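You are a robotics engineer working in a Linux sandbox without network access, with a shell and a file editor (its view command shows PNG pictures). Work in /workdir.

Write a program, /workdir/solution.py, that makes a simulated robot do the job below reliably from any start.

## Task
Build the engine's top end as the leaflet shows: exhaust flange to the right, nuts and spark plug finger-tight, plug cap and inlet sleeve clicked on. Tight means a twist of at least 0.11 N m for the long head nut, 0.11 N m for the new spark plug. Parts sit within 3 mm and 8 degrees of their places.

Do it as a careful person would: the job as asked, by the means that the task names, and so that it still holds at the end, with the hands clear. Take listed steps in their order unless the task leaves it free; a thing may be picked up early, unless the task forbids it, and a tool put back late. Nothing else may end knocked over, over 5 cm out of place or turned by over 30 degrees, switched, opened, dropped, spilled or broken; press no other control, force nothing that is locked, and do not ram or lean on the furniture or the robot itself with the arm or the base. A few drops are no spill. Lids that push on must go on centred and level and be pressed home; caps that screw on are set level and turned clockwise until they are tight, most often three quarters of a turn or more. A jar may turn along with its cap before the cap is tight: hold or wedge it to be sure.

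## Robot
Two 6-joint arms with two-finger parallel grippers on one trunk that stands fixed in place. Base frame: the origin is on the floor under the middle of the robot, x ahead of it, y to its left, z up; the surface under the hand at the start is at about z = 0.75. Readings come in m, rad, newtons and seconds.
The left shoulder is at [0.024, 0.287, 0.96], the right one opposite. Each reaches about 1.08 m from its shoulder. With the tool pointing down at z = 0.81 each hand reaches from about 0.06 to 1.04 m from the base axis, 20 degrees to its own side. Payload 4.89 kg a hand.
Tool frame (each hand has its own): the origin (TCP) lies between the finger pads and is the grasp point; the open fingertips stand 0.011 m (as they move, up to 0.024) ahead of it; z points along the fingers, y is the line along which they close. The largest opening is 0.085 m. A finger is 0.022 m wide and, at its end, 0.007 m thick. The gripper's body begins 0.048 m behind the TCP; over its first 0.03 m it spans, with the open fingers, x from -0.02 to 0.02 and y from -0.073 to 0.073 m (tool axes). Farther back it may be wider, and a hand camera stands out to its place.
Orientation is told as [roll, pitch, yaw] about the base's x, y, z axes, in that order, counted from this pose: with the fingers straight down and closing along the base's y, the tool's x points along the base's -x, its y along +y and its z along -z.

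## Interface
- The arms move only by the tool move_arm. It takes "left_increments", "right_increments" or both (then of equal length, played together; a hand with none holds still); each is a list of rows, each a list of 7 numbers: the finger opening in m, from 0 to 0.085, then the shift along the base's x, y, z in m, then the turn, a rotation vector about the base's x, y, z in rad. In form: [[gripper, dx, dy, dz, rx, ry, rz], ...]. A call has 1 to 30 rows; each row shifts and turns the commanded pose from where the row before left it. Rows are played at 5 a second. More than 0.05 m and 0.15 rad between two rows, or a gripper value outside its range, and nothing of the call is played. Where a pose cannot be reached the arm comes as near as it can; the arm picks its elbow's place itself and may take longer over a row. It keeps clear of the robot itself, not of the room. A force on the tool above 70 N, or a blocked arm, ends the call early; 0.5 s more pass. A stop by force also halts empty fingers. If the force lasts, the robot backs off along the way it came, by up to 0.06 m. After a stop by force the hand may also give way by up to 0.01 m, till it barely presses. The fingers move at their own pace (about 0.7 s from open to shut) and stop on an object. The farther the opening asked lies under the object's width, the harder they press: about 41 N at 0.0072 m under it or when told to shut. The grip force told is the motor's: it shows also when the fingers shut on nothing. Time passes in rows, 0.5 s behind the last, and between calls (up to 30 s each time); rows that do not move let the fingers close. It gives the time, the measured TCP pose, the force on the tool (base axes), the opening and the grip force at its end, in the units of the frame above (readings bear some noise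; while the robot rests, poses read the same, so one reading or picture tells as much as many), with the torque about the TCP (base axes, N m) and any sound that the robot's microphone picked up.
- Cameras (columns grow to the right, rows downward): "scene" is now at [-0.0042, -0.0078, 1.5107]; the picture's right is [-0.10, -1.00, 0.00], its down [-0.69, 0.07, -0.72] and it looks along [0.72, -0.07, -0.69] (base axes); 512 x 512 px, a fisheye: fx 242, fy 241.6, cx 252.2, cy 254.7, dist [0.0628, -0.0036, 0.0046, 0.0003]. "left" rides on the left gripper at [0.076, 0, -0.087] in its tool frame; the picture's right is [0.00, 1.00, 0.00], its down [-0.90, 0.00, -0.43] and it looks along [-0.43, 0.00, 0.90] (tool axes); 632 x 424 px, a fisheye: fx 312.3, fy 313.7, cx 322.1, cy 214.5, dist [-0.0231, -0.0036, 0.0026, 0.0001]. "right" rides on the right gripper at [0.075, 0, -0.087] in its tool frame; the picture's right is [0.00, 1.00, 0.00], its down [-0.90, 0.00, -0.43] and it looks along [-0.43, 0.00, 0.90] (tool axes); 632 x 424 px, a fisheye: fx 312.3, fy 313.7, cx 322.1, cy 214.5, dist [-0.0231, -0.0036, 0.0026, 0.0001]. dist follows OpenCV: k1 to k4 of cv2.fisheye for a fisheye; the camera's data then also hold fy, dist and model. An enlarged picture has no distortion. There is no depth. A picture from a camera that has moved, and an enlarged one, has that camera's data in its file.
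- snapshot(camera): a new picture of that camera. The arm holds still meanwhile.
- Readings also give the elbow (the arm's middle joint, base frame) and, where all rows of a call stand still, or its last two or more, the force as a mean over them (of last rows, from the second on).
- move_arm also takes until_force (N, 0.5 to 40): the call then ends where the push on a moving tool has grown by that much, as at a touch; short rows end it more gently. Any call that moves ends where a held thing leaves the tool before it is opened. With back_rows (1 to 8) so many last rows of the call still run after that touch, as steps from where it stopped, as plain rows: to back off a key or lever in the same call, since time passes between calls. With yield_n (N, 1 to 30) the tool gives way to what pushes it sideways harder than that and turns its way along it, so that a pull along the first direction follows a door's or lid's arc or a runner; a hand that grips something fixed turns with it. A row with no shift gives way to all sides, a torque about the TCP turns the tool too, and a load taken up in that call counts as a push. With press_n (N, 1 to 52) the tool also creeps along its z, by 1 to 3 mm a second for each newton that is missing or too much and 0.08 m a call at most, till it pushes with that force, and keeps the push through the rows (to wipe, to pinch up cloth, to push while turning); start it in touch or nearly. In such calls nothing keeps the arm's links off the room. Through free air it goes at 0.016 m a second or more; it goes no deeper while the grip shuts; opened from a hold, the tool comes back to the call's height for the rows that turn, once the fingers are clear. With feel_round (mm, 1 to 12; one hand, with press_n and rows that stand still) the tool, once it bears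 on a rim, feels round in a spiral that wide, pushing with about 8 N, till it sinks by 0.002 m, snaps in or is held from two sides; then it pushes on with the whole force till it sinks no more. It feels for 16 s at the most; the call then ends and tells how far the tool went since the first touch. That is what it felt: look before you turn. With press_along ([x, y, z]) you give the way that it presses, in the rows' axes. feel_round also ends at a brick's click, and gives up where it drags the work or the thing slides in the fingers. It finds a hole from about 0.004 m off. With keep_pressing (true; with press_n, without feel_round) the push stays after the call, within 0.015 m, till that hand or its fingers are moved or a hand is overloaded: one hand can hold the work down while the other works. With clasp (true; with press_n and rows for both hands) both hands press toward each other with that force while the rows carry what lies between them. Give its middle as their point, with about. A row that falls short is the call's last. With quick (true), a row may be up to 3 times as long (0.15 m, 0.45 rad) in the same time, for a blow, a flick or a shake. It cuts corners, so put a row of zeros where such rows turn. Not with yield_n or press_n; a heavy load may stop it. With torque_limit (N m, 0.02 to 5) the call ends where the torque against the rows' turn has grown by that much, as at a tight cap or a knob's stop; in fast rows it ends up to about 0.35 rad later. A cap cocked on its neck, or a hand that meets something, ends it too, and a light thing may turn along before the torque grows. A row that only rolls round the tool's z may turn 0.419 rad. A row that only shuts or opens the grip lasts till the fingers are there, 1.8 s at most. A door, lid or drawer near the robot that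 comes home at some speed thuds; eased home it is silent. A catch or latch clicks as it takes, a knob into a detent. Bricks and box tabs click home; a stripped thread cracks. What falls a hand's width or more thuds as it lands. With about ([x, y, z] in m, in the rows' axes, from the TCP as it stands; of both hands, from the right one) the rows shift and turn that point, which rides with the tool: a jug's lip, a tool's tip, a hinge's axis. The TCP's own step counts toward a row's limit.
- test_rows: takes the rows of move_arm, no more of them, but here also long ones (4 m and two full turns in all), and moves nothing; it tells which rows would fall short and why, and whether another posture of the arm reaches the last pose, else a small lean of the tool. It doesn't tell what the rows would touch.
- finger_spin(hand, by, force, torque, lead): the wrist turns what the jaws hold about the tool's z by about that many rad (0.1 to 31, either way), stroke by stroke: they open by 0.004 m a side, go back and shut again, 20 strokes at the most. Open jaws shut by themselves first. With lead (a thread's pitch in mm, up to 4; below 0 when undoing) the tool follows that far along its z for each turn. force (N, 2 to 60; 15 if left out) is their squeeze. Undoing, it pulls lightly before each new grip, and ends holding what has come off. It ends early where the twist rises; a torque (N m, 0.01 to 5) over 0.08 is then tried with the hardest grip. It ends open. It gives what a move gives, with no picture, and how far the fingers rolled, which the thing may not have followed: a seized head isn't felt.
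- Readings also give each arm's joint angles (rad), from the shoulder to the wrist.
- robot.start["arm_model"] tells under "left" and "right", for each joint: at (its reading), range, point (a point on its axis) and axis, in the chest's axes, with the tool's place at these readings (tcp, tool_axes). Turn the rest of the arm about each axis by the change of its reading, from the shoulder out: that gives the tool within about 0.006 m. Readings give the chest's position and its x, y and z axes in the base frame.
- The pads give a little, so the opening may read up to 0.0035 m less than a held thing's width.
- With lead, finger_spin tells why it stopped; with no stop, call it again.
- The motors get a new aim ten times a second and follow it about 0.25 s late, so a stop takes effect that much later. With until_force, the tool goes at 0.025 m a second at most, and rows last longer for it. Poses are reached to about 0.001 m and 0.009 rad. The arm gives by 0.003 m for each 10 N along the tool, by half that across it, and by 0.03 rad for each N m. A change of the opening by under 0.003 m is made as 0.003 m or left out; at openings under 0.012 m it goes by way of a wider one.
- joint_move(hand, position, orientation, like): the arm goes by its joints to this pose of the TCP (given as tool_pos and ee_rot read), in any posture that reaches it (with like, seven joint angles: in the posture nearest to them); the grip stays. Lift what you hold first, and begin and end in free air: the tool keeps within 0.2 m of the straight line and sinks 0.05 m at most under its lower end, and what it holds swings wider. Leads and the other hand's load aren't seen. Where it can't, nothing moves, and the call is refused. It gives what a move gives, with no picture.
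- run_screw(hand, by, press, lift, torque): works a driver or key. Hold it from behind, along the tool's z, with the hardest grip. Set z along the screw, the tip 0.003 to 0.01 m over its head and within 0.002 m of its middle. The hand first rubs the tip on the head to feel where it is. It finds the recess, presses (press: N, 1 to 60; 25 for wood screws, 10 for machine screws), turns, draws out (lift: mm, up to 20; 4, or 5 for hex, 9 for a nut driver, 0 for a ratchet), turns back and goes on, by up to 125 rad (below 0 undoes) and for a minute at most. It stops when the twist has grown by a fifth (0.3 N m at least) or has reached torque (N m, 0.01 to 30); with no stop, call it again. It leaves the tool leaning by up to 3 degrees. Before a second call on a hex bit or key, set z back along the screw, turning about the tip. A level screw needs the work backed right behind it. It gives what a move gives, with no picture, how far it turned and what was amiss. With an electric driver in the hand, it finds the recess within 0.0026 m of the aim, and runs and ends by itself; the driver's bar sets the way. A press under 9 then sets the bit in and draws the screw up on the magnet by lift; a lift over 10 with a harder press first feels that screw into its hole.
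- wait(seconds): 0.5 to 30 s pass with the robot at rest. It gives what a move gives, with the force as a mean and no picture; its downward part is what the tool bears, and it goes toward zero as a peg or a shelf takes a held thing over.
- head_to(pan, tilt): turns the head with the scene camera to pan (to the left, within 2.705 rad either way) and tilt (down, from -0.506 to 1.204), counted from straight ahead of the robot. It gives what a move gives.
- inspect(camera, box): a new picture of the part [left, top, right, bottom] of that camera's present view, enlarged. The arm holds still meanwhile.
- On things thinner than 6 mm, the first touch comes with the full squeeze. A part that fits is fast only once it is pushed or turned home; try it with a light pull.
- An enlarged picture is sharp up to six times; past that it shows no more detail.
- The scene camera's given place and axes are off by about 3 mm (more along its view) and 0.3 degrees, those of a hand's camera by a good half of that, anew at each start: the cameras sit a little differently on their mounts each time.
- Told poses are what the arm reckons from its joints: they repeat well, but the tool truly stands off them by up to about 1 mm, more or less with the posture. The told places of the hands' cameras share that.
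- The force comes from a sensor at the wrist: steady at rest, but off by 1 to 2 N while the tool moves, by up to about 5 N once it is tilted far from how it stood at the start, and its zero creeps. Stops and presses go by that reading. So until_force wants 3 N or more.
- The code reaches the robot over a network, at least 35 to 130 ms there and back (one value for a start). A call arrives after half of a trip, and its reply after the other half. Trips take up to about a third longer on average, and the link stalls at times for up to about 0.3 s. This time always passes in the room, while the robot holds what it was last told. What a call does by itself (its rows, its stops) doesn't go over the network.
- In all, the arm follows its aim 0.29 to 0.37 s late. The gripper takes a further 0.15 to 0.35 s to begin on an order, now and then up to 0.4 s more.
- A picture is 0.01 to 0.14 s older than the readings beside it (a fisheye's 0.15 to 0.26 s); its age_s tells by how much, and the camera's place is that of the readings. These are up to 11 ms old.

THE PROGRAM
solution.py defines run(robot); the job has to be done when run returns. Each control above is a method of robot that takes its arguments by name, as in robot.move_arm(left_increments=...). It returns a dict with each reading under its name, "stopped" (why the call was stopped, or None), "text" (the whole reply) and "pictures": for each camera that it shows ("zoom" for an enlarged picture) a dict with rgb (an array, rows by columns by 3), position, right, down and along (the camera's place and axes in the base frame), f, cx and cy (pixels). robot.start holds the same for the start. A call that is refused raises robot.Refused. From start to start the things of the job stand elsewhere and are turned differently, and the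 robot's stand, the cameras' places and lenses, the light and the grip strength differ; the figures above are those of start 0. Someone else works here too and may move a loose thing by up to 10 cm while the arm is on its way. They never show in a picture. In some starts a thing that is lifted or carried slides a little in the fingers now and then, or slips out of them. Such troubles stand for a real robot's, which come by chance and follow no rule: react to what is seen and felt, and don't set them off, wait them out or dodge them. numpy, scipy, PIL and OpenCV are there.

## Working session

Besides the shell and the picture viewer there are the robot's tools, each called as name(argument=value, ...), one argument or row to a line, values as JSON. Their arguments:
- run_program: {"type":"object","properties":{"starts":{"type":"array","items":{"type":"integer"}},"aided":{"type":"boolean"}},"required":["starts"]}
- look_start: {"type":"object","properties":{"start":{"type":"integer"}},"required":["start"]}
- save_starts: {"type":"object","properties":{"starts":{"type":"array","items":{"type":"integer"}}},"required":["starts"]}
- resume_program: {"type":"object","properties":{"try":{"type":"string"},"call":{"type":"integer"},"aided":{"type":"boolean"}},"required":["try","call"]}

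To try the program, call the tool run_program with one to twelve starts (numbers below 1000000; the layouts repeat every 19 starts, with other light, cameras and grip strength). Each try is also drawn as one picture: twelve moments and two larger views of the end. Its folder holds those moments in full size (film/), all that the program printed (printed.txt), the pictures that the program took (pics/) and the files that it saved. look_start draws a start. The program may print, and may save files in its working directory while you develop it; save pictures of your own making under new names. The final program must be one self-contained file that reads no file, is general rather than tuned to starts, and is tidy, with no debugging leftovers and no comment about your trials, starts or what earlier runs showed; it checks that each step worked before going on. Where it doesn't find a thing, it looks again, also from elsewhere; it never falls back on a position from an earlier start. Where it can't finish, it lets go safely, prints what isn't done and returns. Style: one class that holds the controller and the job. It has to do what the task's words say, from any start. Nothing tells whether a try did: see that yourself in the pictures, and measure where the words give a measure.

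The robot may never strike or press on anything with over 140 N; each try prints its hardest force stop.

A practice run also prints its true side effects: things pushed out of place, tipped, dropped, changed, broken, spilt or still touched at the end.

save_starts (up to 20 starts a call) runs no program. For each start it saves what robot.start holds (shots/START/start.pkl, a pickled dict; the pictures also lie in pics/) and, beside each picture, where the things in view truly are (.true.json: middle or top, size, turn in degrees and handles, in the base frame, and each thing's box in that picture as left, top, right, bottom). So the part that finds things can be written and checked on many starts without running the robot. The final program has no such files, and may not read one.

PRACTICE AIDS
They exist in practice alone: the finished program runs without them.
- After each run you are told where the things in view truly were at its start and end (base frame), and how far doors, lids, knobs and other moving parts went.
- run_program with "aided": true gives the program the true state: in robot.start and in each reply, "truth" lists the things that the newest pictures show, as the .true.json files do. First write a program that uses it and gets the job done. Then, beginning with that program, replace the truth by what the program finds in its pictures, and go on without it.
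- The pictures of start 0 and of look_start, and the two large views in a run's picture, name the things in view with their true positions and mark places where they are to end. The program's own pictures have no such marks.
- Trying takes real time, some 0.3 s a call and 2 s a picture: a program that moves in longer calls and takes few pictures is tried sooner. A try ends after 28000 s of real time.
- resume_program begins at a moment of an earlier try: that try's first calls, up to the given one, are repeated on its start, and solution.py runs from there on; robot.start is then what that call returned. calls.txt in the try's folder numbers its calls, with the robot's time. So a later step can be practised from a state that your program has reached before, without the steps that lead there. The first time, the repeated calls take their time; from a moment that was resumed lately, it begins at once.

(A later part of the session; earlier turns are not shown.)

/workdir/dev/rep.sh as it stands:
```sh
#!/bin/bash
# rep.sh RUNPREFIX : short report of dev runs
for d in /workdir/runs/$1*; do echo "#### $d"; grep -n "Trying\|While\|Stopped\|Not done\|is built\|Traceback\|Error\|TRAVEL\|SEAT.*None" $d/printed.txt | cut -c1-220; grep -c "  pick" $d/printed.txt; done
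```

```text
truly, at the start (base frame, m): green foot gasket middle [0.805, 0.265, 0.763], turned -90.0 degrees; cylinder barrel middle [0.679, 0.091, 0.785], turned -28.0 degrees; copper head gasket middle [0.682, 0.265, 0.763], turned -90.0 degrees; cylinder head middle [0.833, 0.126, 0.765], turned -98.0 degrees; hollow dowel middle [0.686, -0.327, 0.758], turned -107.0 degrees; hollow dowel middle [0.859, -0.197, 0.758], turned 178.0 degrees; head washer middle [0.743, -0.218, 0.763], turned -90.0 degrees; head washer middle [0.65, -0.218, 0.763], turned -90.0 degrees; head washer middle [0.697, -0.218, 0.763], turned -90.0 degrees; head washer middle [0.789, -0.218, 0.763], turned -90.0 degrees; long head nut middle [0.608, -0.366, 0.756], turned 58.0 degrees; long head nut middle [0.722, -0.278, 0.756], turned 102.0 degrees; long head nut middle [0.909, -0.292, 0.756], turned -38.0 degrees; long head nut middle [0.777, -0.351, 0.756], turned 166.0 degrees; new spark plug middle [0.668, -0.506, 0.76], turned 174.0 degrees; red plug cap middle [0.723, -0.407, 0.76], turned 74.0 degrees
truly, at the end (base frame, m): green foot gasket middle [0.775, -0.07, 0.799], turned -179.0 degrees; cylinder barrel middle [0.775, -0.077, 0.834], turned -89.0 degrees; copper head gasket middle [0.775, -0.07, 0.87], turned 0.0 degrees; cylinder head middle [0.775, -0.07, 0.886], turned -90.0 degrees; hollow dowel middle [0.742, -0.038, 0.806], turned -11.0 degrees; head washer middle [0.743, -0.038, 0.888], turned -134.0 degrees; head washer middle [0.807, -0.103, 0.888], turned -134.0 degrees; head washer middle [0.743, -0.103, 0.888], turned -45.0 degrees; head washer middle [0.807, -0.037, 0.888], turned -45.0 degrees; long head nut middle [0.808, -0.038, 0.901], turned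 -68.0 degrees; long head nut middle [0.742, -0.103, 0.901], turned 76.0 degrees; long head nut middle [0.742, -0.038, 0.901], turned -114.0 degrees; long head nut middle [0.807, -0.103, 0.901], turned -112.0 degrees; new spark plug middle [0.775, -0.07, 0.912], turned 22.0 degrees; red plug cap middle [0.775, -0.07, 0.942], turned -66.0 degrees; inlet sleeve middle [0.693, -0.07, 0.81], turned 172.0 degrees
cp [ -0.   -0.4 239.4] F [-1.4 -0.1 14.2] gap 0.0/32.3 
1975.6 #609 r press_n=28: tcp [ -0.4  -0.3 238.3] F [-4.5 -2.3 28.2] gap 0.0/31.7 heard: snap
1976.9 #610 r press_n=1: tcp [ -0.4  -0.3 238.4] F [-0.8 -0.5  3.7] gap 0.0/31.9 
    fit 247_plug_engine_in q 0.54 d [0.4 0.9 0. ] t [0.  0.  0.4]
    fit 248_cap_fit_in_seat q 0.82 d [-0.   0.1 -0.2] t [-0.1 -0.7 -0. ]
  SEAT red plug cap (array([ 0.3,  0. , -0.2]), np.float64(0.7))
STATE n16 call 613 clock 1979.8
===== 16 inlet sleeve
    stock 249 at [  85. -396.] + -
    fit 250_sleeve_measure q 0.90 d [-0.4  0.7  0.2] t [-0. -0.  0.]
    fit 251_sleeve_measure q 0.67 d [ 1.  -0.1  0. ] t [-0. -0.  0.]
  pick inlet sleeve right at [  84.1 -396.8   16.2] lean 7 w 35/44 cost 0.2 -> seat
    fit 252_sleeve_measure q 0.78 d [-0.8  0.5  0.4] t [-0. -0.  0.]
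1991.7 #620 r until_force=6: tcp [  80.9 -396.6   37.5] F [-1.   0.1  1. ] gap 44.6/0.0 
1995.5 #622 r : tcp [  80.8 -396.6   37.7] F [-0.7  0.1  1.5] gap 31.7/2.6 stopped in row 3 (right hand): the held thing left the tool
1996.8 #623 r jaws 31.0: tcp [  80.8 -396.6   37.7] F [-0.7  0.2  1. ] gap 31.7/2.3 
    fit 253_engine_engine_in q 0.86 d [0.2 0.5 0. ] t [ 0. -0. -0.]
    fit 254_sleeve_check_grip q 0.75 d [-0.  -0.8 -0.1] t [-0.  -0.6  0. ]
2006.4 #628 r settled [-0.1  0.  -0.1]: tcp [-83.9  -0.3  92.9] part [-82.    0.3  55.8] F [-1.  -0.8  1.1] gap 34.7/13.6 
2008.7 #629 r until_force=5: tcp [-84.1  -0.3  82.8] part [-82.1   0.3  45.7] F [-2.1 -0.2  5.3] gap 34.7/14.1 
    fit 255_sleeve_check_grip q 0.72 d [ 0.2  0.1 -0.1] t [-0.   0.2  0. ]
2011.4 #631 r jaws 39.7: tcp [-84.1  -0.3  83. ] part [-82.4   0.3  46. ] F [-0.8  0.3  1.4] gap 39.9/0.1 
    fit 256_engine_engine_in q 0.97 d [-0.4  0.5  0.1] t [0. 0. 0.]
    fit 257_sleeve_fit_in_seat q 0.67 d [ 1.  -0.   0.4] t [-0.1 -0.5 -0. ]
  SEAT inlet sleeve (array([ 1.1, -0.1,  0.4]), np.float64(0.5))
2019.8 #636 r until_force=4: tcp [-82.5  -0.4 100.9] F [-1.1  0.4  1.8] gap 22.8/0.1 stopped in row 8 (right hand): FORCE
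2021.5 #637 r press_n=15: tcp [-82.3  -0.2 100.6] F [-4.1 -0.9 15.6] gap 23.1/0.7 
2023.1 #638 r press_n=28: tcp [-82.8   0.   99.4] F [-9.9 -1.6 28.1] gap 23.8/3.1 heard: snap
2024.4 #639 r press_n=1: tcp [-82.8  -0.3  99.5] F [-1.2  0.7  1.5] gap 22.8/0.2 
    fit 258_engine_engine_in q 1.00 d [-0.6  0.3  0.1] t [0. 0. 0.]
    fit 259_sleeve_fit_in_seat q 0.67 d [0.3 0.1 0.1] t [-0.1 -0.5 -0. ]
  SEAT inlet sleeve (array([0.5, 0.1, 0.1]), np.float64(0.5))
The top end is built.

start 92: the program ran to its end; ended at 1967 s after 644 calls; force stops 0; side effects: none; picture: runs/048_start92/film.png
truly, at the start (base frame, m): green foot gasket middle [0.805, 0.265, 0.763], turned -90.0 degrees; cylinder barrel middle [0.679, 0.116, 0.785], turned 158.0 degrees; copper head gasket middle [0.682, 0.265, 0.763], turned -90.0 degrees; cylinder head middle [0.845, 0.113, 0.765], turned -45.0 degrees; hollow dowel middle [0.827, -0.282, 0.758], turned -125.0 degrees; hollow dowel middle [0.793, -0.335, 0.758], turned -29.0 degrees; head washer middle [0.743, -0.218, 0.763], turned -90.0 degrees; head washer middle [0.651, -0.218, 0.763], turned -90.0 degrees; head washer middle [0.697, -0.218, 0.763], turned -90.0 degrees; head washer middle [0.789, -0.218, 0.763], turned -90.0 degrees; long head nut middle [0.629, -0.274, 0.756], turned -23.0 degrees; long head nut middle [0.672, -0.307, 0.756], turned 109.0 degrees; long head nut middle [0.903, -0.148, 0.756], turned 158.0 degrees; long head nut middle [0.766, -0.181, 0.756], turned -158.0 degrees; new spark plug middle [0.698, -0.406, 0.76], turned -14.0 degrees; red plug cap middle [0.88, -0.31, 0.76], turned 91.0 degrees
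truly, at the end (base frame, m): green foot gasket middle [0.776, -0.07, 0.799], turned -180.0 degrees; cylinder barrel middle [0.775, -0.077, 0.834], turned -90.0 degrees; copper head gasket middle [0.775, -0.07, 0.87], turned 0.0 degrees; cylinder head middle [0.775, -0.07, 0.886], turned -90.0 degrees; hollow dowel middle [0.808, -0.103, 0.806], turned -157.0 degrees; hollow dowel middle [0.743, -0.038, 0.806], turned 35.0 degrees; head washer middle [0.743, -0.103, 0.888], turned -44.0 degrees; head washer middle [0.808, -0.037, 0.888], turned -44.0 degrees; head washer middle [0.742, -0.038, 0.888], turned -134.0 degrees; head washer middle [0.808, -0.102, 0.888], turned -135.0 degrees; long head nut middle [0.742, -0.103, 0.901], turned -164.0 degrees; long head nut middle [0.808, -0.038, 0.901], turned -45.0 degrees; long head nut middle [0.807, -0.103, 0.901], turned -109.0 degrees; new spark plug middle [0.775, -0.07, 0.912], turned -152.0 degrees; red plug cap middle [0.775, -0.07, 0.942], turned -74.0 degrees; inlet sleeve middle [0.693, -0.07, 0.81], turned 177.0 degrees
4 stopped in row 8 (right hand): FORCE
1908.3 #607 r press_n=15: tcp [  0.4  -0.3 239. ] F [-1.1 -1.4 14.1] gap 0.0/21.0 
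1910.1 #608 r press_n=28: tcp [ -0.1  -0.7 237.8] F [-3.9 -3.2 28. ] gap 0.0/21.0 heard: snap
1911.4 #609 r press_n=1: tcp [ -0.   -0.7 237.9] F [-0.2 -1.1  3.1] gap 0.0/20.9 
    fit 249_plug_engine_in q 0.58 d [-0.1  0.4 -0. ] t [ 0.  0. -0.]
    fit 250_cap_fit_in_seat q 0.76 d [ 0.1  0.  -0.3] t [-0.  -0.7 -0. ]
  SEAT red plug cap (array([ 0.4,  0. , -0.3]), np.float64(0.7))
STATE n16 call 612 clock 1914.4
===== 16 inlet sleeve
    stock 251 at [  -8. -314.] + -
    fit 252_sleeve_measure q 0.86 d [-0.7 -0.2  0.2] t [-0. -0. -0.]
    fit 253_sleeve_measure q 0.63 d [ 0.4 -0.6 -0. ] t [ 0. -0.  0.]
  pick inlet sleeve right at [  -8.4 -314.7   16.2] lean 7 w 35/44 cost 0.2 -> seat
    fit 254_sleeve_measure q 0.80 d [-0.4  0.2  0. ] t [-0. -0. -0.]
1926.3 #619 r until_force=6: tcp [ -11.3 -313.8   37.6] F [0.1 0.  0. ] gap 44.4/0.1 
1929.2 #621 r jaws 31.0: tcp [ -11.3 -313.8   37.9] F [ 0.5 -0.9  1.2] gap 32.5/2.3 
    fit 255_engine_engine_in q 0.86 d [-0.2  0.3 -0. ] t [ 0. -0. -0.]
    fit 256_sleeve_check_grip q 0.71 d [-0.2  0.1  0.4] t [-0.  -0.4  0. ]
1941.8 #629 r settled [ 0.4 -0.9  0.3]: tcp [-84.4  -1.3  94.2] part [-81.8  -0.4  56.2] F [ 0.6 -0.7  0.2] gap 34.8/8.7 
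1944.3 #630 r until_force=5: tcp [-84.7  -0.8  82.9] part [-82.    0.1  44.9] F [-1.5 -1.2  3.9] gap 34.8/8.3 
    fit 257_sleeve_check_grip q 0.69 d [-0. -0. -0.] t [-0.   0.8  0. ]
1946.8 #632 r jaws 39.8: tcp [-84.7  -0.8  83. ] part [-82.2   0.   45.1] F [ 0.1 -0.8  0. ] gap 39.9/0.1 
    fit 258_engine_engine_in q 0.98 d [-1.   0.2 -0.2] t [ 0. -0. -0.]
    fit 259_sleeve_fit_in_seat q 0.66 d [ 1.  -0.   0.2] t [-0.  -0.4 -0. ]
  SEAT inlet sleeve (array([ 1.1, -0.1,  0.2]), np.float64(0.4))
1954.7 #637 r until_force=4: tcp [-81.7  -0.8 100.3] F [ 0.2 -1.7  0.6] gap 23.6/0.0 stopped in row 9 (right hand): FORCE
1956.5 #638 r press_n=15: tcp [-81.6  -0.5 100.1] F [-3.5 -3.5 14.4] gap 24.0/0.7 
1958.2 #639 r press_n=28: tcp [-81.6  -0.5  99.1] F [-7.7 -4.7 26.9] gap 23.6/3.9 heard: snap
1959.6 #640 r press_n=1: tcp [-81.5  -0.8  99.5] F [ 0.4 -0.6  0.3] gap 16.3/0.0 stopped in row 3 (right hand): the held thing left the tool
    fit 260_engine_engine_in q 1.00 d [-1.1  0.5 -0.2] t [ 0. -0. -0.]
    fit 261_sleeve_fit_in_seat q 0.69 d [ 0.4 -0.   0.2] t [-0.2 -0.4 -0. ]
  SEAT inlet sleeve (array([ 0.5, -0.1,  0.2]), np.float64(0.5))
The top end is built.

start 93: the program ran to its end; ended at 1941 s after 638 calls; force stops 0; side effects: none; picture: runs/048_start93/film.png
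truly, at the start (base frame, m): green foot gasket middle [0.805, 0.265, 0.763], turned -90.0 degrees; cylinder barrel middle [0.67, 0.079, 0.785], turned -94.0 degrees; copper head gasket middle [0.682, 0.265, 0.763], turned -90.0 degrees; cylinder head middle [0.843, 0.126, 0.765], turned -113.0 degrees; hollow dowel middle [0.9, -0.073, 0.758], turned -155.0 degrees; hollow dowel middle [0.833, -0.375, 0.758], turned -115.0 degrees; head washer middle [0.743, -0.218, 0.763], turned -90.0 degrees; head washer middle [0.651, -0.218, 0.763], turned -90.0 degrees; head washer middle [0.697, -0.218, 0.763], turned -90.0 degrees; head washer middle [0.789, -0.218, 0.763], turned -90.0 degrees; long head nut middle [0.69, -0.326, 0.756], turned 39.0 degrees; long head nut middle [0.666, -0.274, 0.756], turned 125.0 degrees; long head nut middle [0.927, -0.273, 0.756], turned -2.0 degrees; new spark plug middle [0.756, -0.324, 0.76], turned 149.0 degrees; red plug cap middle [0.889, -0.349, 0.76], turned 32.0 degrees; inlet sleeve middle [0.756, -0.518, 0.766], turned 159.0 degrees
truly, at the end (base frame, m): green foot gasket middle [0.776, -0.07, 0.799], turned 180.0 degrees; cylinder barrel middle [0.775, -0.077, 0.834], turned -90.0 degrees; copper head gasket middle [0.775, -0.07, 0.87], turned 0.0 degrees; cylinder head middle [0.775, -0.07, 0.886], turned -90.0 degrees; hollow dowel middle [0.743, -0.037, 0.806], turned 99.0 degrees; head washer middle [0.742, -0.102, 0.888], turned -45.0 degrees; head washer middle [0.807, -0.102, 0.888], turned -134.0 degrees; head washer middle [0.807, -0.038, 0.888], turned -45.0 degrees; head washer middle [0.743, -0.037, 0.888], turned -135.0 degrees; long head nut middle [0.808, -0.037, 0.901], turned 75.0 degrees; long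 head nut middle [0.742, -0.103, 0.901], turned 16.0 degrees; long head nut middle [0.742, -0.037, 0.901], turned -112.0 degrees; new spark plug middle [0.775, -0.07, 0.912], turned -145.0 degrees; red plug cap middle [0.775, -0.07, 0.942], turned -61.0 degrees; inlet sleeve middle [0.693, -0.07, 0.81], turned -171.0 degrees
gap 0.0/20.2 stopped in row 9 (right hand): FORCE
1883.2 #601 r press_n=15: tcp [  0.2   0.1 238.9] F [-0.3 -1.2 15.8] gap 0.0/28.2 
1884.8 #602 r press_n=28: tcp [  0.    0.1 237.7] F [-1.4 -1.9 27.2] gap 0.0/28.3 heard: snap
1886.1 #603 r press_n=1: tcp [ -0.2  -0.3 237.8] F [ 0.6 -0.6  2.5] gap 0.0/20.4 
    fit 247_plug_engine_in q 0.67 d [ 0.6 -0.2  0. ] t [-0.  -0.  -0.1]
    fit 248_cap_fit_in_seat q 0.84 d [-0.  -0.  -0.2] t [ 0.  -0.6  0. ]
  SEAT red plug cap (array([ 0.2,  0. , -0.2]), np.float64(0.6))
STATE n16 call 606 clock 1889.0
===== 16 inlet sleeve
    stock 249 at [ -17. -449.] + -
    fit 250_sleeve_measure q 0.86 d [ 0.  -0.8  0.2] t [-0. -0. -0.]
    fit 251_sleeve_measure q 0.57 d [ 1.1 -1.2 -0. ] t [ 0. -0.  0.]
  pick inlet sleeve right at [ -18.2 -448.    16.2] lean 7 w 35/44 cost 0.2 -> seat
    fit 252_sleeve_measure q 0.85 d [-0.3  0.2 -0.1] t [ 0. -0. -0.]
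1900.5 #613 r until_force=6: tcp [ -21.6 -446.5   36.8] F [0.9 0.  0.4] gap 44.5/0.0 
1903.5 #615 r : tcp [ -21.7 -446.5   37.3] F [ 0.6 -0.5  0. ] gap 32.4/1.4 stopped in row 3 (right hand): the held thing left the tool
1904.8 #616 r jaws 31.0: tcp [ -21.6 -446.5   37.3] F [ 0.9 -0.3  0.1] gap 32.0/2.1 
    fit 253_engine_engine_in q 0.96 d [ 0.5 -0.   0. ] t [ 0. -0. -0.]
    fit 254_sleeve_check_grip q 0.71 d [ 0.   0.4 -0. ] t [-0.  -0.4  0. ]
1918.7 #624 r settled [0.2 0.  0.1]: tcp [-84.4  -0.7  93.2] part [-81.4   0.3  56. ] F [ 1.3 -1.3  0. ] gap 34.7/15.9 
1921.0 #625 r until_force=5: tcp [-84.4  -0.9  82.4] part [-81.4   0.   45.2] F [ 0.7 -0.5  1.2] gap 34.7/16.2 
    fit 255_sleeve_check_grip q 0.72 d [-0.1 -0.1 -0.1] t [-0.  -0.1  0. ]
1922.8 #627 r jaws 39.7: tcp [-84.8  -0.7  81. ] part [-81.6   0.2  43.9] F [ 0.8 -0.3 -0.1] gap 40.0/0.0 
    fit 256_engine_engine_in q 1.00 d [-0.   0.1  0.1] t [0. 0. 0.]
    fit 257_sleeve_fit_in_seat q 0.68 d [1.  0.1 0.5] t [-0.  -0.5 -0. ]
  SEAT inlet sleeve (array([1.1, 0.1, 0.5]), np.float64(0.5))
1931.2 #632 r until_force=4: tcp [-82.2  -0.7 100.5] F [ 0.8 -0.6  0.7] gap 22.9/0.1 stopped in row 9 (right hand): FORCE
1932.8 #633 r press_n=15: tcp [-82.4  -0.4  99.2] F [-3.  -1.5 14.8] gap 23.2/1.1 heard: snap
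1934.1 #634 r press_n=1: tcp [-82.4  -0.6  99.3] F [ 1.  -1.   0.4] gap 22.9/0.1 
    fit 258_engine_engine_in q 1.00 d [-0.3 -0.2 -0.1] t [-0. -0. -0.]
    fit 259_sleeve_fit_in_seat q 0.74 d [ 0.4 -0.1  0.2] t [-0.1 -0.5 -0. ]
  SEAT inlet sleeve (array([ 0.5, -0.1,  0.2]), np.float64(0.5))
The top end is built.

start 94: the program ran to its end; ended at 2573 s after 851 calls; force stops 0; side effects: none; picture: runs/048_start94/film.png
truly, at the start (base frame, m): green foot gasket middle [0.805, 0.265, 0.763], turned -90.0 degrees; cylinder barrel middle [0.646, 0.075, 0.785], turned 99.0 degrees; copper head gasket middle [0.682, 0.265, 0.763], turned -90.0 degrees; cylinder head middle [0.824, 0.124, 0.765], turned -61.0 degrees; hollow dowel middle [0.857, -0.419, 0.758], turned -5.0 degrees; hollow dowel middle [0.898, -0.176, 0.758], turned -177.0 degrees; head washer middle [0.743, -0.218, 0.763], turned -90.0 degrees; head washer middle [0.652, -0.218, 0.763], turned -92.0 degrees; head washer middle [0.697, -0.218, 0.763], turned -90.0 degrees; head washer middle [0.789, -0.218, 0.763], turned -90.0 degrees; long head nut middle [0.645, -0.274, 0.756], turned 172.0 degrees; long head nut middle [0.749, -0.268, 0.756], turned 161.0 degrees; long head nut middle [0.836, -0.324, 0.756], turned -104.0 degrees; long head nut middle [0.815, -0.175, 0.756], turned 89.0 degrees; new spark plug middle [0.614, -0.328, 0.76], turned -64.0 degrees; red plug cap middle [0.904, -0.316, 0.76], turned -82.0 degrees
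truly, at the end (base frame, m): green foot gasket middle [0.775, -0.07, 0.799], turned -180.0 degrees; cylinder barrel middle [0.775, -0.078, 0.834], turned -90.0 degrees; copper head gasket middle [0.775, -0.07, 0.87], turned 0.0 degrees; cylinder head middle [0.774, -0.071, 0.886], turned -90.0 degrees; hollow dowel middle [0.743, -0.038, 0.806], turned 174.0 degrees; head washer middle [0.807, -0.103, 0.888], turned -134.0 degrees; head washer middle [0.742, -0.103, 0.888], turned -46.0 degrees; head washer middle [0.742, -0.038, 0.888], turned -133.0 degrees; head washer middle [0.808, -0.038, 0.888], turned -45.0 degrees; long head nut middle [0.742, -0.038, 0.901], turned 126.0 degrees; long head nut middle [0.742, -0.103, 0.901], turned -163.0 degrees; long head nut middle [0.807, -0.103, 0.901], turned 67.0 degrees; long head nut middle [0.808, -0.038, 0.901], turned 36.0 degrees; new spark plug middle [0.774, -0.071, 0.912], turned -128.0 degrees; red plug cap middle [0.774, -0.071, 0.942], turned -66.0 degrees; inlet sleeve middle [0.693, -0.07, 0.81], turned 31.0 degrees
lug_engine_in q 0.53 d [-0.6  0.7 -0. ] t [ 0.   0.  -0.1]
    fit 354_cap_fit_in_seat q 0.86 d [-0.1  0.  -0.3] t [ 0.1 -0.7  0. ]
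  SEAT red plug cap (array([ 0.2,  0.1, -0.3]), np.float64(0.7))
STATE n16 call 820 clock 2506.6
===== 16 inlet sleeve
    stock 355 at [   2. -254.] + -
    fit 356_sleeve_measure q 0.88 d [-0.8  0.4  0.3] t [-0. -0.  0.]
    fit 357_sleeve_measure q 0.61 d [ 0.6  0.8 -0. ] t [ 0. -0. -0.]
  pick inlet sleeve right at [   2.5 -254.1   16.3] lean 7 w 35/44 cost 0.2 -> seat
    fit 358_sleeve_measure q 0.78 d [-0.7 -0.3  0. ] t [ 0. -0. -0.]
2517.9 #827 r until_force=6: tcp [  -1.8 -254.5   37.7] F [-0.7 -0.9  0.2] gap 44.0/0.1 
2520.8 #829 r : tcp [  -2.  -254.7   36.9] F [-0.4 -1.  -0.6] gap 32.1/2.6 stopped in row 3 (right hand): the held thing left the tool
2522.2 #830 r jaws 31.0: tcp [  -2.1 -254.6   36.9] F [-0.4 -0.9 -0.7] gap 32.1/2.8 
    fit 359_engine_engine_in q 0.79 d [-0.6  0.7 -0. ] t [ 0.  0. -0.]
    fit 360_sleeve_check_grip q 0.71 d [ 0.4 -0.1  0.3] t [ 0.  -0.5 -0. ]
2530.9 #835 r settled [0.2 0.  0. ]: tcp [-85.7  -0.2  92.9] part [-82.3   0.7  55.9] F [-1.1 -1.1 -0.3] gap 34.9/18.2 
2532.7 #836 r until_force=5: tcp [-85.8  -0.3  89. ] part [-82.4   0.6  52. ] F [-0.3 -1.3 -0.5] gap 34.9/18.3 stopped in row 6 (right hand): FORCE
2550.4 #837 r press_n=8 feel_round=3: tcp [-86.3  -0.3  81.5] part [-82.2   0.6  44.6] F [ 5.5  1.9 -0.2] gap 34.9/18.8 the right tool went since the first touch: [-0.0005, -0.0001, -0.0005]
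    fit 361_sleeve_check_grip q 0.65 d [ 0.6 -0.1 -0.2] t [-0.1  0.7  0. ]
2552.9 #839 r jaws 39.9: tcp [-86.3  -0.3  81.5] part [-83.1   0.3  44.7] F [-0.5 -0.8 -0.3] gap 40.0/0.1 
    fit 362_engine_engine_in q 0.89 d [-1.4  1.2 -0.1] t [ 0.  0. -0.]
    fit 363_sleeve_fit_in_seat q 0.67 d [ 0.3 -0.1  0.1] t [ 0.  -0.3  0. ]
  SEAT inlet sleeve (array([ 0.4, -0.1,  0.1]), np.float64(0.3))
2560.9 #844 r until_force=4: tcp [-81.6   0.3 100.7] F [-0.7 -1.1  1.7] gap 22.8/0.0 stopped in row 9 (right hand): FORCE
2562.7 #845 r press_n=15: tcp [-80.9   0.4 100.2] F [-3.7 -0.9 16.4] gap 22.8/1.0 
2564.4 #846 r press_n=28: tcp [-81.4   0.6  99. ] F [-7.8 -3.9 28.5] gap 23.9/4.1 heard: snap
2565.8 #847 r press_n=1: tcp [-81.4   0.2  99.3] F [-0.7 -1.6  2.8] gap 22.8/0.1 
    fit 364_engine_engine_in q 0.98 d [-1.1  1.4 -0. ] t [ 0.  0. -0.]
    fit 365_sleeve_fit_in_seat q 0.73 d [ 0.3 -0.2  0.1] t [-0.  -0.5  0. ]
  SEAT inlet sleeve (array([ 0.4, -0.2,  0.1]), np.float64(0.5))
The top end is built.

start 95: the program ran to its end; ended at 2018 s after 662 calls; force stops 0; side effects: none; picture: runs/048_start95/film.png
truly, at the start (base frame, m): green foot gasket middle [0.805, 0.265, 0.763], turned -90.0 degrees; cylinder barrel middle [0.687, 0.119, 0.785], turned -142.0 degrees; copper head gasket middle [0.682, 0.265, 0.763], turned -90.0 degrees; cylinder head middle [0.855, 0.105, 0.765], turned 160.0 degrees; hollow dowel middle [0.664, -0.312, 0.758], turned -89.0 degrees; hollow dowel middle [0.685, -0.345, 0.758], turned 71.0 degrees; head washer middle [0.743, -0.218, 0.763], turned -90.0 degrees; head washer middle [0.651, -0.218, 0.763], turned -90.0 degrees; head washer middle [0.697, -0.218, 0.763], turned -90.0 degrees; head washer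 middle [0.789, -0.218, 0.763], turned -90.0 degrees; long head nut middle [0.622, -0.158, 0.756], turned 84.0 degrees; long head nut middle [0.646, -0.271, 0.756], turned 130.0 degrees; long head nut middle [0.85, -0.34, 0.756], turned 0.0 degrees; long head nut middle [0.819, -0.275, 0.756], turned 53.0 degrees; new spark plug middle [0.683, -0.541, 0.76], turned -117.0 degrees; red plug cap middle [0.788, -0.367, 0.76], turned -49.0 degrees
truly, at the end (base frame, m): green foot gasket middle [0.774, -0.071, 0.799], turned 180.0 degrees; cylinder barrel middle [0.775, -0.077, 0.834], turned -90.0 degrees; copper head gasket middle [0.775, -0.07, 0.87], turned 0.0 degrees; cylinder head middle [0.775, -0.07, 0.886], turned -90.0 degrees; hollow dowel middle [0.807, -0.103, 0.806], turned -146.0 degrees; hollow dowel middle [0.743, -0.038, 0.806], turned -169.0 degrees; head washer middle [0.807, -0.037, 0.888], turned -45.0 degrees; head washer middle [0.808, -0.102, 0.888], turned -136.0 degrees; head washer middle [0.743, -0.037, 0.888], turned -135.0 degrees; head washer middle [0.743, -0.102, 0.888], turned -45.0 degrees; long head nut middle [0.808, -0.037, 0.901], turned 52.0 degrees; long head nut middle [0.742, -0.103, 0.901], turned 60.0 degrees; long head nut middle [0.808, -0.103, 0.901], turned 66.0 degrees; long head nut middle [0.742, -0.037, 0.901], turned 65.0 degrees; new spark plug middle [0.775, -0.07, 0.912], turned -153.0 degrees; red plug cap middle [0.775, -0.07, 0.942], turned -61.0 degrees
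ap
1958.6 #627 r press_n=1: tcp [  0.2  -0.7 238.1] F [0.9 1.7 2.5] gap 0.0/29.6 
    fit 269_plug_engine_in q 0.53 d [0.7 1.3 0. ] t [ 0. -0.  0.]
    fit 270_cap_fit_in_seat q 0.80 d [ 0.1 -0.  -0.3] t [ 0.  -0.8  0. ]
  SEAT red plug cap (array([ 0.4, -0. , -0.3]), np.float64(0.8))
STATE n16 call 630 clock 1961.7
===== 16 inlet sleeve
    stock 271 at [  89. -359.] + -
    fit 272_sleeve_measure q 0.88 d [-1.   0.3  0.1] t [-0. -0. -0.]
    fit 273_sleeve_measure q 0.57 d [0.1 0.1 0. ] t [-0. -0.  0.]
  pick inlet sleeve right at [  89.2 -359.7   16.1] lean 7 w 35/44 cost 0.2 -> seat
    fit 274_sleeve_measure q 0.78 d [-0.6  0.   0.3] t [-0. -0.  0.]
1974.0 #637 r until_force=6: tcp [  85.8 -358.4   37. ] F [0.6 1.4 0. ] gap 44.0/0.0 
1976.9 #639 r jaws 31.0: tcp [  85.9 -358.5   37.2] F [1.2 0.9 0.1] gap 32.0/2.7 
    fit 275_engine_engine_in q 0.90 d [0.5 0.9 0. ] t [ 0.  0. -0.]
    fit 276_sleeve_check_grip q 0.72 d [0.2 0.4 0. ] t [-0.  -0.5  0. ]
1991.8 #647 r settled [ 0.3  0.4 -0.3]: tcp [-83.6   0.6  92.5] part [-80.9   1.3  55.6] F [ 1.   1.  -0.4] gap 34.8/16.3 
1993.2 #648 r until_force=5: tcp [-83.7   0.5  90.4] part [-81.    1.2  53.5] F [ 0.7  1.4 -0.7] gap 34.8/16.9 stopped in row 4 (right hand): FORCE
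1996.0 #649 r press_n=8 feel_round=3: tcp [-84.3   0.5  82.5] part [-81.3   1.3  45.7] F [0.7 1.2 1.6] gap 34.8/17.8 the right tool went since the first touch: [-0.0006, 0.0, -0.0074] | stopped in row 3 (right hand): it sank and bears again, or is held from two sides
    fit 277_sleeve_check_grip q 0.70 d [ 0.2  0.1 -0.1] t [-0.   3.1  0. ]
1997.9 #651 r jaws 39.8: tcp [-84.1   0.3  81.7] part [-82.2   0.9  44.9] F [ 0.6  1.9 -0.2] gap 40.0/0.1 
    fit 278_engine_engine_in q 1.00 d [-0.   1.1 -0. ] t [ 0. -0.  0.]
    fit 279_sleeve_fit_in_seat q 0.63 d [0.7 0.1 0.1] t [-0.1 -0.5 -0. ]
    fit 280_sleeve_fit_in_seat q 0.69 d [-0.   0.1 -1.8] t [-0.2 -0.7 -0. ]
  SEAT inlet sleeve (array([0.8, 0.1, 0.1]), np.float64(0.5))
2006.8 #656 r until_force=4: tcp [-81.8  -0.3 100.6] F [1.1 0.9 0.9] gap 23.5/0.0 stopped in row 8 (right hand): FORCE
2009.2 #657 r press_n=15: tcp [-81.8  -0.3  99.2] F [-1.6 -0.4 14.6] gap 23.2/3.8 heard: snap
2010.5 #658 r press_n=1: tcp [-81.7  -0.4  99.3] F [1.1 0.8 2.1] gap 22.5/0.8 
    fit 281_engine_engine_in q 1.00 d [-0.1  1.   0.1] t [ 0.  0. -0.]
    fit 282_sleeve_fit_in_seat q 0.68 d [ 0.3 -0.1  0.2] t [-0.3 -0.5 -0. ]
  SEAT inlet sleeve (array([ 0.5, -0.2,  0.2]), np.float64(0.6))
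The top end is built.
```

```bash
cd /workdir; cp -r src /tmp/src_048; mkdir -p backup; cp -r src backup/src_048; dev/rep.sh 048; grep -n "stops so far" runs/048_start84/printed.txt | head -3 | cut -c1-300
```

```text
#### /workdir/runs/048_start84
32:Trying again: the right arm stopped in row 8 (right hand): the force on the tool passed its limit at 84 N (the readings are from after the stop); the commanded pose is now the measured one.
459:The top end is built.
23
#### /workdir/runs/048_start85
449:The top end is built.
23
#### /workdir/runs/048_start86
271:Trying again: the fingers did not close squarely on the long head nut.
333:Trying again: the long head nut is not as it was seen.
501:The top end is built.
27
#### /workdir/runs/048_start87
103:Trying again: the left arm stopped in row 5 (left hand): the held thing left the tool; the commanded pose is now the measured one.
306:Trying again: the right arm stopped in row 9 (right hand): the held thing left the tool; the commanded pose is now the measured one.
361:Trying again: the right arm stopped in row 5 (right hand): the held thing left the tool; the commanded pose is now the measured one.
450:Trying again: the right arm stopped in row 30 (right hand): the held thing left the tool; the commanded pose is now the measured one.
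556:The top end is built.
31
#### /workdir/runs/048_start88
350:Trying again: the long head nut is not as it was seen.
489:The top end is built.
25
#### /workdir/runs/048_start89
22:Trying again: the right arm stopped in row 6 (right hand): the held thing left the tool; the commanded pose is now the measured one.
49:Trying again: the hollow dowel is not as it was seen.
461:The top end is built.
25
#### /workdir/runs/048_start90
328:Trying again: the fingers did not close squarely on the long head nut.
468:The top end is built.
25
#### /workdir/runs/048_start91
464:The top end is built.
23
#### /workdir/runs/048_start92
462:The top end is built.
24
#### /workdir/runs/048_start93
462:The top end is built.
24
#### /workdir/runs/048_start94
262:  SEAT long head nut None
263:Trying again: the long head nut is not in its place.
307:  SEAT long head nut None
308:Trying again: the long head nut is not in its place.
349:  SEAT long head nut None
350:Trying again: the long head nut is not in its place.
404:Trying again: the long head nut is not as it was seen.
620:The top end is built.
31
#### /workdir/runs/048_start95
117:Trying again: the left arm stopped in row 4 (left hand): the held thing left the tool; the commanded pose is now the measured one.
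128:Trying again: the left arm stopped in row 5 (left hand): the held thing left the tool; the commanded pose is now the measured one.
307:Trying again: the right arm stopped in row 5 (right hand): the held thing left the tool; the commanded pose is now the measured one.
494:The top end is built.
26
31: 185.9 #64 r : tcp [-40.6  34.6 103.5] F [ 0.3 -1.4 -2.7] gap 22.1/0.0 stops so far: 1, the hardest at 84 N | stopped in row 8 (right hand): the force on the tool passed its limit at 84 N (the readings are from after the stop)
33: 189.7 #66 r jaws 22.9: tcp [-39.   35.9 103.8] F [-0.1 -1.2 -2.3] gap 23.2/0.1 stops so far: 1, the hardest at 84 N
43: 213.4 #77 r until_force=6: tcp [  85.1 -150.9   29.2] F [-0.6 -1.1  0.7] gap 20.7/0.0 stops so far: 1, the hardest at 84 N
```

```bash
cd /workdir; for d in runs/048_*; do echo $d $(ls -lt --time-style=+%H:%M $d | sed -n 2p | awk '{print $6,$7}') $(ls -ltr --time-style=+%H:%M $d | sed -n 2p | awk '{print $6,$7}'); done; sed -n 14,42p runs/048_start84/printed.txt | cut -c1-260; sed -n 56,70p runs/048_start84/calls.txt | cut -c1-260
```

```text
runs/048_start84 03:57 film 00:00 film.png
runs/048_start85 03:56 film 00:00 film.png
runs/048_start86 04:00 film 00:00 film.png
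runs/048_start87 04:03 film 00:00 film.png
runs/048_start88 04:01 film 00:00 film.png
runs/048_start89 04:02 film 00:00 film.png
runs/048_start90 03:59 film 00:00 film.png
runs/048_start91 04:05 film 00:00 film.png
runs/048_start92 03:54 film 00:00 film.png
runs/048_start93 03:59 film 00:00 film.png
runs/048_start94 04:14 film 00:00 film.png
runs/048_start95 03:55 film 00:00 film.png
===== 0 hollow dowel
    stock 011 at [ -42. -357.] + nut[44, -275]1.2 nut[36, -267]1.2 -
    fit 012_dowel_measure q 0.87 d [-0.   0.4 -0. ] t [ 0.  0. -0.]
  pick hollow dowel right at [ -42.2 -357.3    8. ] lean 26 w 12/20 cost 0.8 -> seat
    fit 013_dowel_measure q 0.94 d [-0.2  0.3 -0.1] t [ 0.  0. -0.]
 125.9 #47 r until_force=6: tcp [ -33.1 -362.1   30.1] F [-0.9 -0.4  0.3] gap 20.0/0.0 
 129.0 #49 r jaws -0.5: tcp [ -33.1 -362.1   30.1] F [-0.9 -0.5  0.5] gap 11.5/43.2 
    fit 014_dowel_check_grip q 0.88 d [-0.7  0.1 -0.5] t [0.  0.4 0. ]
    fit 015_engine_engine_in q 0.77 d [ 0.9 -0.2 -0. ] t [ 0. -0. -0.]
    fit 016_dowel_check_grip q 0.78 d [-0.3  0.2 -0.2] t [0.  0.2 0. ]
 144.5 #57 r settled [ 0.  -0.   0.4]: tcp [-34.   41.1 186.1] part [-31.7  32.2 155.9] F [-0.1 -1.3 -1.8] gap 11.5/42.3 
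 146.2 #58 r until_force=5: tcp [-34.5  41.  176.4] part [-32.2  32.3 146.2] F [-3.7 -2.2 -2.1] gap 11.5/42.5 stopped in row 6 (right hand): FORCE
 159.5 #59 r press_n=8 feel_round=3: tcp [-36.6  40.5  96.8] part [-32.2  32.2  66.7] F [ 1.8 -0.4 -1.9] gap 11.5/43.1 the right tool went since the first touch: [-0.002, -0.0006, -0.0686]
 160.7 #60 r until_force=5: tcp [-36.7  40.4  95.7] part [-32.2  32.1  65.6] F [ 1.1 -0.2 -4.4] gap 11.5/42.7 stopped in row 3 (right hand): FORCE
 181.1 #61 r press_n=8 feel_round=3: tcp [-37.1  40.6  76.7] part [-31.9  31.4  47. ] F [39.2 19.3 10.8] gap 11.5/43.0 the right tool went since the first touch: [-0.0005, 0.0002, -0.001]
    fit 017_dowel_check_grip q 0.63 d [-0.1 -0.2 -0.1] t [-0.   0.1 -0. ]
 183.8 #63 r jaws 16.5: tcp [-36.9  40.7  76.7] part [-31.7  31.7  47. ] F [ 0.7 -0.9 -2.3] gap 16.8/0.0 
 185.9 #64 r : tcp [-40.6  34.6 103.5] F [ 0.3 -1.4 -2.7] gap 22.1/0.0 stops so far: 1, the hardest at 84 N | stopped in row 8 (right hand): the force on the tool passed its limit at 84 N (the readings are from after the stop)
Trying again: the right arm stopped in row 8 (right hand): the force on the tool passed its limit at 84 N (the readings are from after the stop); the commanded pose is now the measured one.
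 189.7 #66 r jaws 22.9: tcp [-39.   35.9 103.8] F [-0.1 -1.2 -2.3] gap 23.2/0.1 stops so far: 1, the hardest at 84 N
    fit 018_engine_engine_in q 0.82 d [-1.  -0.2 -0. ] t [ 0.  0. -0.]
    fit 019_dowel_fit_in_seat q 0.84 d [-0.2 -0.1 -0.1] t [ 0.  -0.2  0. ]
  SEAT hollow dowel (array([-0.2, -0.1, -0.1]), np.float64(0.2))
STATE n1 call 70 clock 200.8
===== 1 hollow dowel
    stock 020 at [  81. -143.] + nut[-26, -206]1.2 nut[47, -249]1.1 - nut[-48, -201]1.6
    fit 021_dowel_measure q 0.83 d [-0.  -0.4 -0. ] t [ 0.  0. -0.]
  pick hollow dowel right at [  80.  -142.7    8. ] lean 26 w 12/20 cost 0.8 -> seat
    fit 022_dowel_measure q 0.86 d [-0.  -0.1 -0. ] t [0. 0. 0.]
56 143.2 s move_arm
57 144.5 s move_arm
58 146.2 s move_arm
59 159.5 s move_arm
60 160.7 s move_arm
61 181.1 s move_arm
62 181.2 s inspect
63 183.8 s move_arm
64 185.9 s move_arm
65 187.3 s move_arm
66 189.7 s move_arm
67 192.5 s move_arm
68 199.5 s move_arm
69 200.8 s move_arm
70 200.9 s inspect
```

```bash
cd /workdir; sed -n 236,310p runs/048_start94/printed.txt | cut -c1-230
```

```text
  pick long head nut right at [ -90.7 -219.    12. ] lean 0 w 13/22 cost 0.3 -> seat
    fit 130_nut_measure q 0.57 d [-0.9 -0.4 -0.2] t [-0.  -0.   0.1]
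 724.8 #325 r until_force=6: tcp [ -91.9 -219.3   38.4] F [ 0.2 -0.7 -0.7] gap 22.4/0.0 
 727.7 #327 r jaws 1.0: tcp [ -91.9 -219.3   38.4] F [ 0.  -0.9 -0.7] gap 12.7/43.4 
    fit 131_nut_check_grip q 0.48 d [-0.3  0.3 -0.1] t [-0.  -0.3  0. ]
    fit 132_nut_check_grip q 0.50 d [-0.6  0.3  0.4] t [-0.2 -0.6  0.1]
    fit 133_nut_check_grip q 0.65 d [-1.5  0.3  1.8] t [-0.6 -0.   0.6]
    fit 134_engine_engine_in q 0.88 d [-1.3 -0.5 -0. ] t [0. 0. 0.]
    fit 135_nut_check_grip q 0.69 d [-0.1 -0.1 -0. ] t [-0.  -0.4 -0. ]
 743.6 #336 r settled [-0.5  0.4  0.7]: tcp [ 30.5  30.6 196.5] part [ 30.8  32.4 156.2] F [ 0.1 -0.9 -0.9] gap 12.7/42.6 
 745.6 #337 r until_force=5: tcp [ 30.5  30.8 191.8] part [ 30.8  32.6 151.5] F [-0.3 -0.9  0.1] gap 12.7/43.1 stopped in row 7 (right hand): FORCE
    fit 136_nut_check_grip q 0.64 d [0.  0.1 0. ] t [-0.  0.  0.]
 768.2 #339 r spin: tcp [ 30.6  30.7 188.8] part [ 32.3  32.  148.5] F [ 0.2 -0.3 -0.5] gap 0.0/34.1 fingers rolled: 3.84 | strokes: 2 | stopped: the grip shut on nothing
    fit 137_engine_engine_in q 0.72 d [ 1.1 -0.1  0. ] t [0. 0. 0.]
    fit 138_nut_fit_in_seat q 0.32 d [ 0.2 -0.1 -0.1] t [-0.2 -0.  46.1]
    fit 139_nut_fit_in_seat q 0.39 d [ 0.5 -0.4 -1.2] t [-0.   0.  -9.4]
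    fit 140_nut_fit_in_seat q 0.38 d [ 0.4 -0.1 -1.5] t [  0.1  -0.  -11.2]
    fit 141_nut_fit_in_seat q 0.35 d [ 0.4 -0.5  0.1] t [ 0.1 -0.1 -9.2]
    fit 142_engine_engine_in q 0.82 d [ 0.8  0.5 -0.1] t [ 0.  0. -0.]
    fit 143_nut_fit_in_seat q 0.25 d [ 0.2 -0.3  0.2] t [  0.1   0.2 -28.7]
    fit 144_nut_fit_in_seat q 0.25 d [ 0.   0.2 -1.1] t [ -0.2  -0.3 -30. ]
    fit 146_nut_fit_in_seat q 0.25 d [ 0.3  0.6 -4.1] t [ -0.1  -0.3 -19.6]
    fit 147_engine_engine_in q 0.82 d [ 0.3 -0.6  0.1] t [ 0. -0.  0.]
    fit 149_nut_fit_in_seat q 0.25 d [-0.2 -0.7  1.1] t [0.3 0.1 4.1]
    fit 150_nut_fit_in_seat q 0.28 d [-0.1 -0.2  0.9] t [ 0.3 -0.2 -1.3]
    fit 151_nut_fit_in_seat q 0.26 d [-0.1 -0.3  0.8] t [ 0.3 -0.1 -9. ]
  SEAT long head nut None
Trying again: the long head nut is not in its place.
 797.8 #350 r jaws 90.3: tcp [ 49.7  31.2 264. ] F [-0.5 -0.5 -1. ] gap 85.3/0.1 
    stock 152 at [  22. -117.] + nut[67, -96]0.8 - nut[22, -117]1.0
    fit 153_nut_measure q 0.02 d [0.6 0.2 0. ] t [-0.  0.  0.]
    stock 154 at [ 67. -96.] + nut[74, -93]0.8 - nut[67, -96]0.8
    fit 155_nut_measure q 0.20 d [-0.   0.7  0. ] t [-0.  -0.  -0.1]
    stock 156 at [  61. -252.] + -
    fit 157_nut_measure q 0.69 d [-0.  -0.   0.1] t [-1.6 -0.   0. ]
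  pick long head nut right at [  60.6 -252.9    6.5] lean 30 w 15/24 cost 1.3 -> (array([  89.8, -160.1,    0. ]), '')
    fit 158_nut_measure q 0.58 d [-0.2 -0.3  0.6] t [ 0.3  0.  -0. ]
 826.3 #365 r until_force=6: tcp [  49.5 -251.1   27.7] F [-0.8 -1.1  0. ] gap 24.4/0.2 
 829.5 #367 r jaws 3.0: tcp [  49.5 -251.1   27.6] F [-1.2 -1.1  0.2] gap 14.8/42.7 
    fit 159_nut_check_grip q 0.65 d [-0.  -0.5  0.1] t [0.  0.3 0. ]
    fit 160_nut_check_grip q 0.61 d [-0.1  0.1 -0. ] t [ 0. -0.  0.]
 841.2 #373 r until_force=3: tcp [  89.3 -180.7   22.5] part [  89.4 -159.3   -0.4] F [ 0.9 -0.2  0.7] gap 14.8/42.9 stopped in row 8 (right hand): FORCE
 844.3 #375 r jaws 19.8: tcp [  89.3 -180.6   23.7] part [  89.4 -159.3    0.7] F [ 0.6 -0.6  0.1] gap 20.0/0.1 
    stock 161 at [  90. -160.] + -
    fit 162_nut_measure q 0.45 d [0.5 0.3 0. ] t [-0.  0.  0.]
  pick long head nut right at [  89.5 -158.2   12. ] lean 0 w 13/22 cost 0.6 -> seat
    fit 163_nut_measure q 0.55 d [-0.3 -0.4 -0. ] t [-0.  -0.   0.6]
 859.4 #383 r until_force=6: tcp [  89.2 -159.4   39.2] F [-0.2 -0.9 -0.3] gap 21.6/0.1 
 862.6 #385 r jaws 1.0: tcp [  89.3 -159.3   39.3] F [-0.4 -1.1 -0.5] gap 13.2/42.8 
    fit 164_nut_check_grip q 0.51 d [ 0.  -0.1  0.1] t [ 0.  0. -0.]
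    fit 165_nut_check_grip q 0.60 d [-0.6 -0.6  0.8] t [-0.1 -2.   0. ]
    fit 166_engine_engine_in q 0.34 d [-1.1 -0.  -0. ] t [-0.  0.  0.]
    fit 167_nut_check_grip q 0.76 d [-0.4  0.4 -0.3] t [0.  0.1 0. ]
 876.7 #394 r settled [-0.3  1.7 -0.2]: tcp [ 31.6  34.1 195.2] part [ 31.1  34.2 155.3] F [ 0.8  4.4 15.9] gap 12.7/42.9 
 878.4 #395 r until_force=5: tcp [ 32.7  35.2 192.6] part [ 32.1  35.4 152.7] F [ 0.  -0.4  0.2] gap 13.2/42.2 stopped in row 6 (right hand): FORCE
 889.7 #396 r press_n=8 feel_round=3: tcp [ 34.6  26.8 185.1] part [ 34.7  27.  145.2] F [ 0.5 -0.2  1. ] gap 12.7/42.8 the right tool went since the first touch: [0.0022, -0.009, -0.0071] | stopped in row 3 (right hand): it sank 
    fit 168_nut_check_grip q 0.34 d [0.4 0.2 0.2] t [0.  0.1 0. ]
    fit 169_nut_check_grip q 0.36 d [0.6 0.2 0.3] t [ 0.  -0.4  0.1]
    fit 170_nut_check_grip q 0.74 d [-0.2  0.1 -3.4] t [ 0.2 18.6 -0.6]
 910.8 #398 r spin: tcp [ 36.7  21.5 191.8] part [ 35.6  19.2 155.8] F [-0.5 -1.1 -0.3] gap 0.0/35.0 heard: thud | fingers rolled: 3.84 | strokes: 2 | stopped: the grip shut on nothing
    fit 171_engine_engine_in q 0.70 d [ 0.8 -0.2  0. ] t [0. 0. 0.]
    fit 173_nut_fit_in_seat q 0.29 d [ 0.5 -0.7  0.6] t [ 0.1  0.  -7.2]
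    fit 174_nut_fit_in_seat q 0.30 d [ 0.7 -0.6 -0.6] t [-0.   0.1 -6.7]
    fit 175_nut_fit_in_seat q 0.27 d [ 0.5 -0.8  1.4] t [ 0.1 -0.  -6.3]
    fit 176_engine_engine_in q 0.86 d [ 0.9  0.5 -0. ] t [ 0. -0. -0.]
    fit 178_nut_fit_in_seat q 0.27 d [ 0.4 -0.7  4.6] t [  0.4  -0.1 -26. ]
    fit 180_nut_fit_in_seat q 0.25 d [-0.3  0.5 -3.4] t [-0.2  0.  27.8]
    fit 181_engine_engine_in q 0.74 d [ 0.7 -0.8  0.1] t [ 0. -0.  0.]
    fit 183_nut_fit_in_seat q 0.37 d [-0.2 -1.4  1. ] t [ 0.5 -0.  11.1]
    fit 184_nut_fit_in_seat q 0.35 d [-0.1 -1.3  0.3] t [ 0.4 -0.1  9.8]
    fit 185_nut_fit_in_seat q 0.30 d [ 0.2 -1.4 -1.6] t [ 0.6  0.1 10.6]
  SEAT long head nut None
Trying again: the long head nut is not in its place.
 940.4 #409 r jaws 90.3: tcp [ 49.7  31.2 263.1] F [-0.3 -0.7 -0.9] gap 85.3/0.0 
    stock 186 at [ -25. -198.] + nut[39, -118]1.1 -
```

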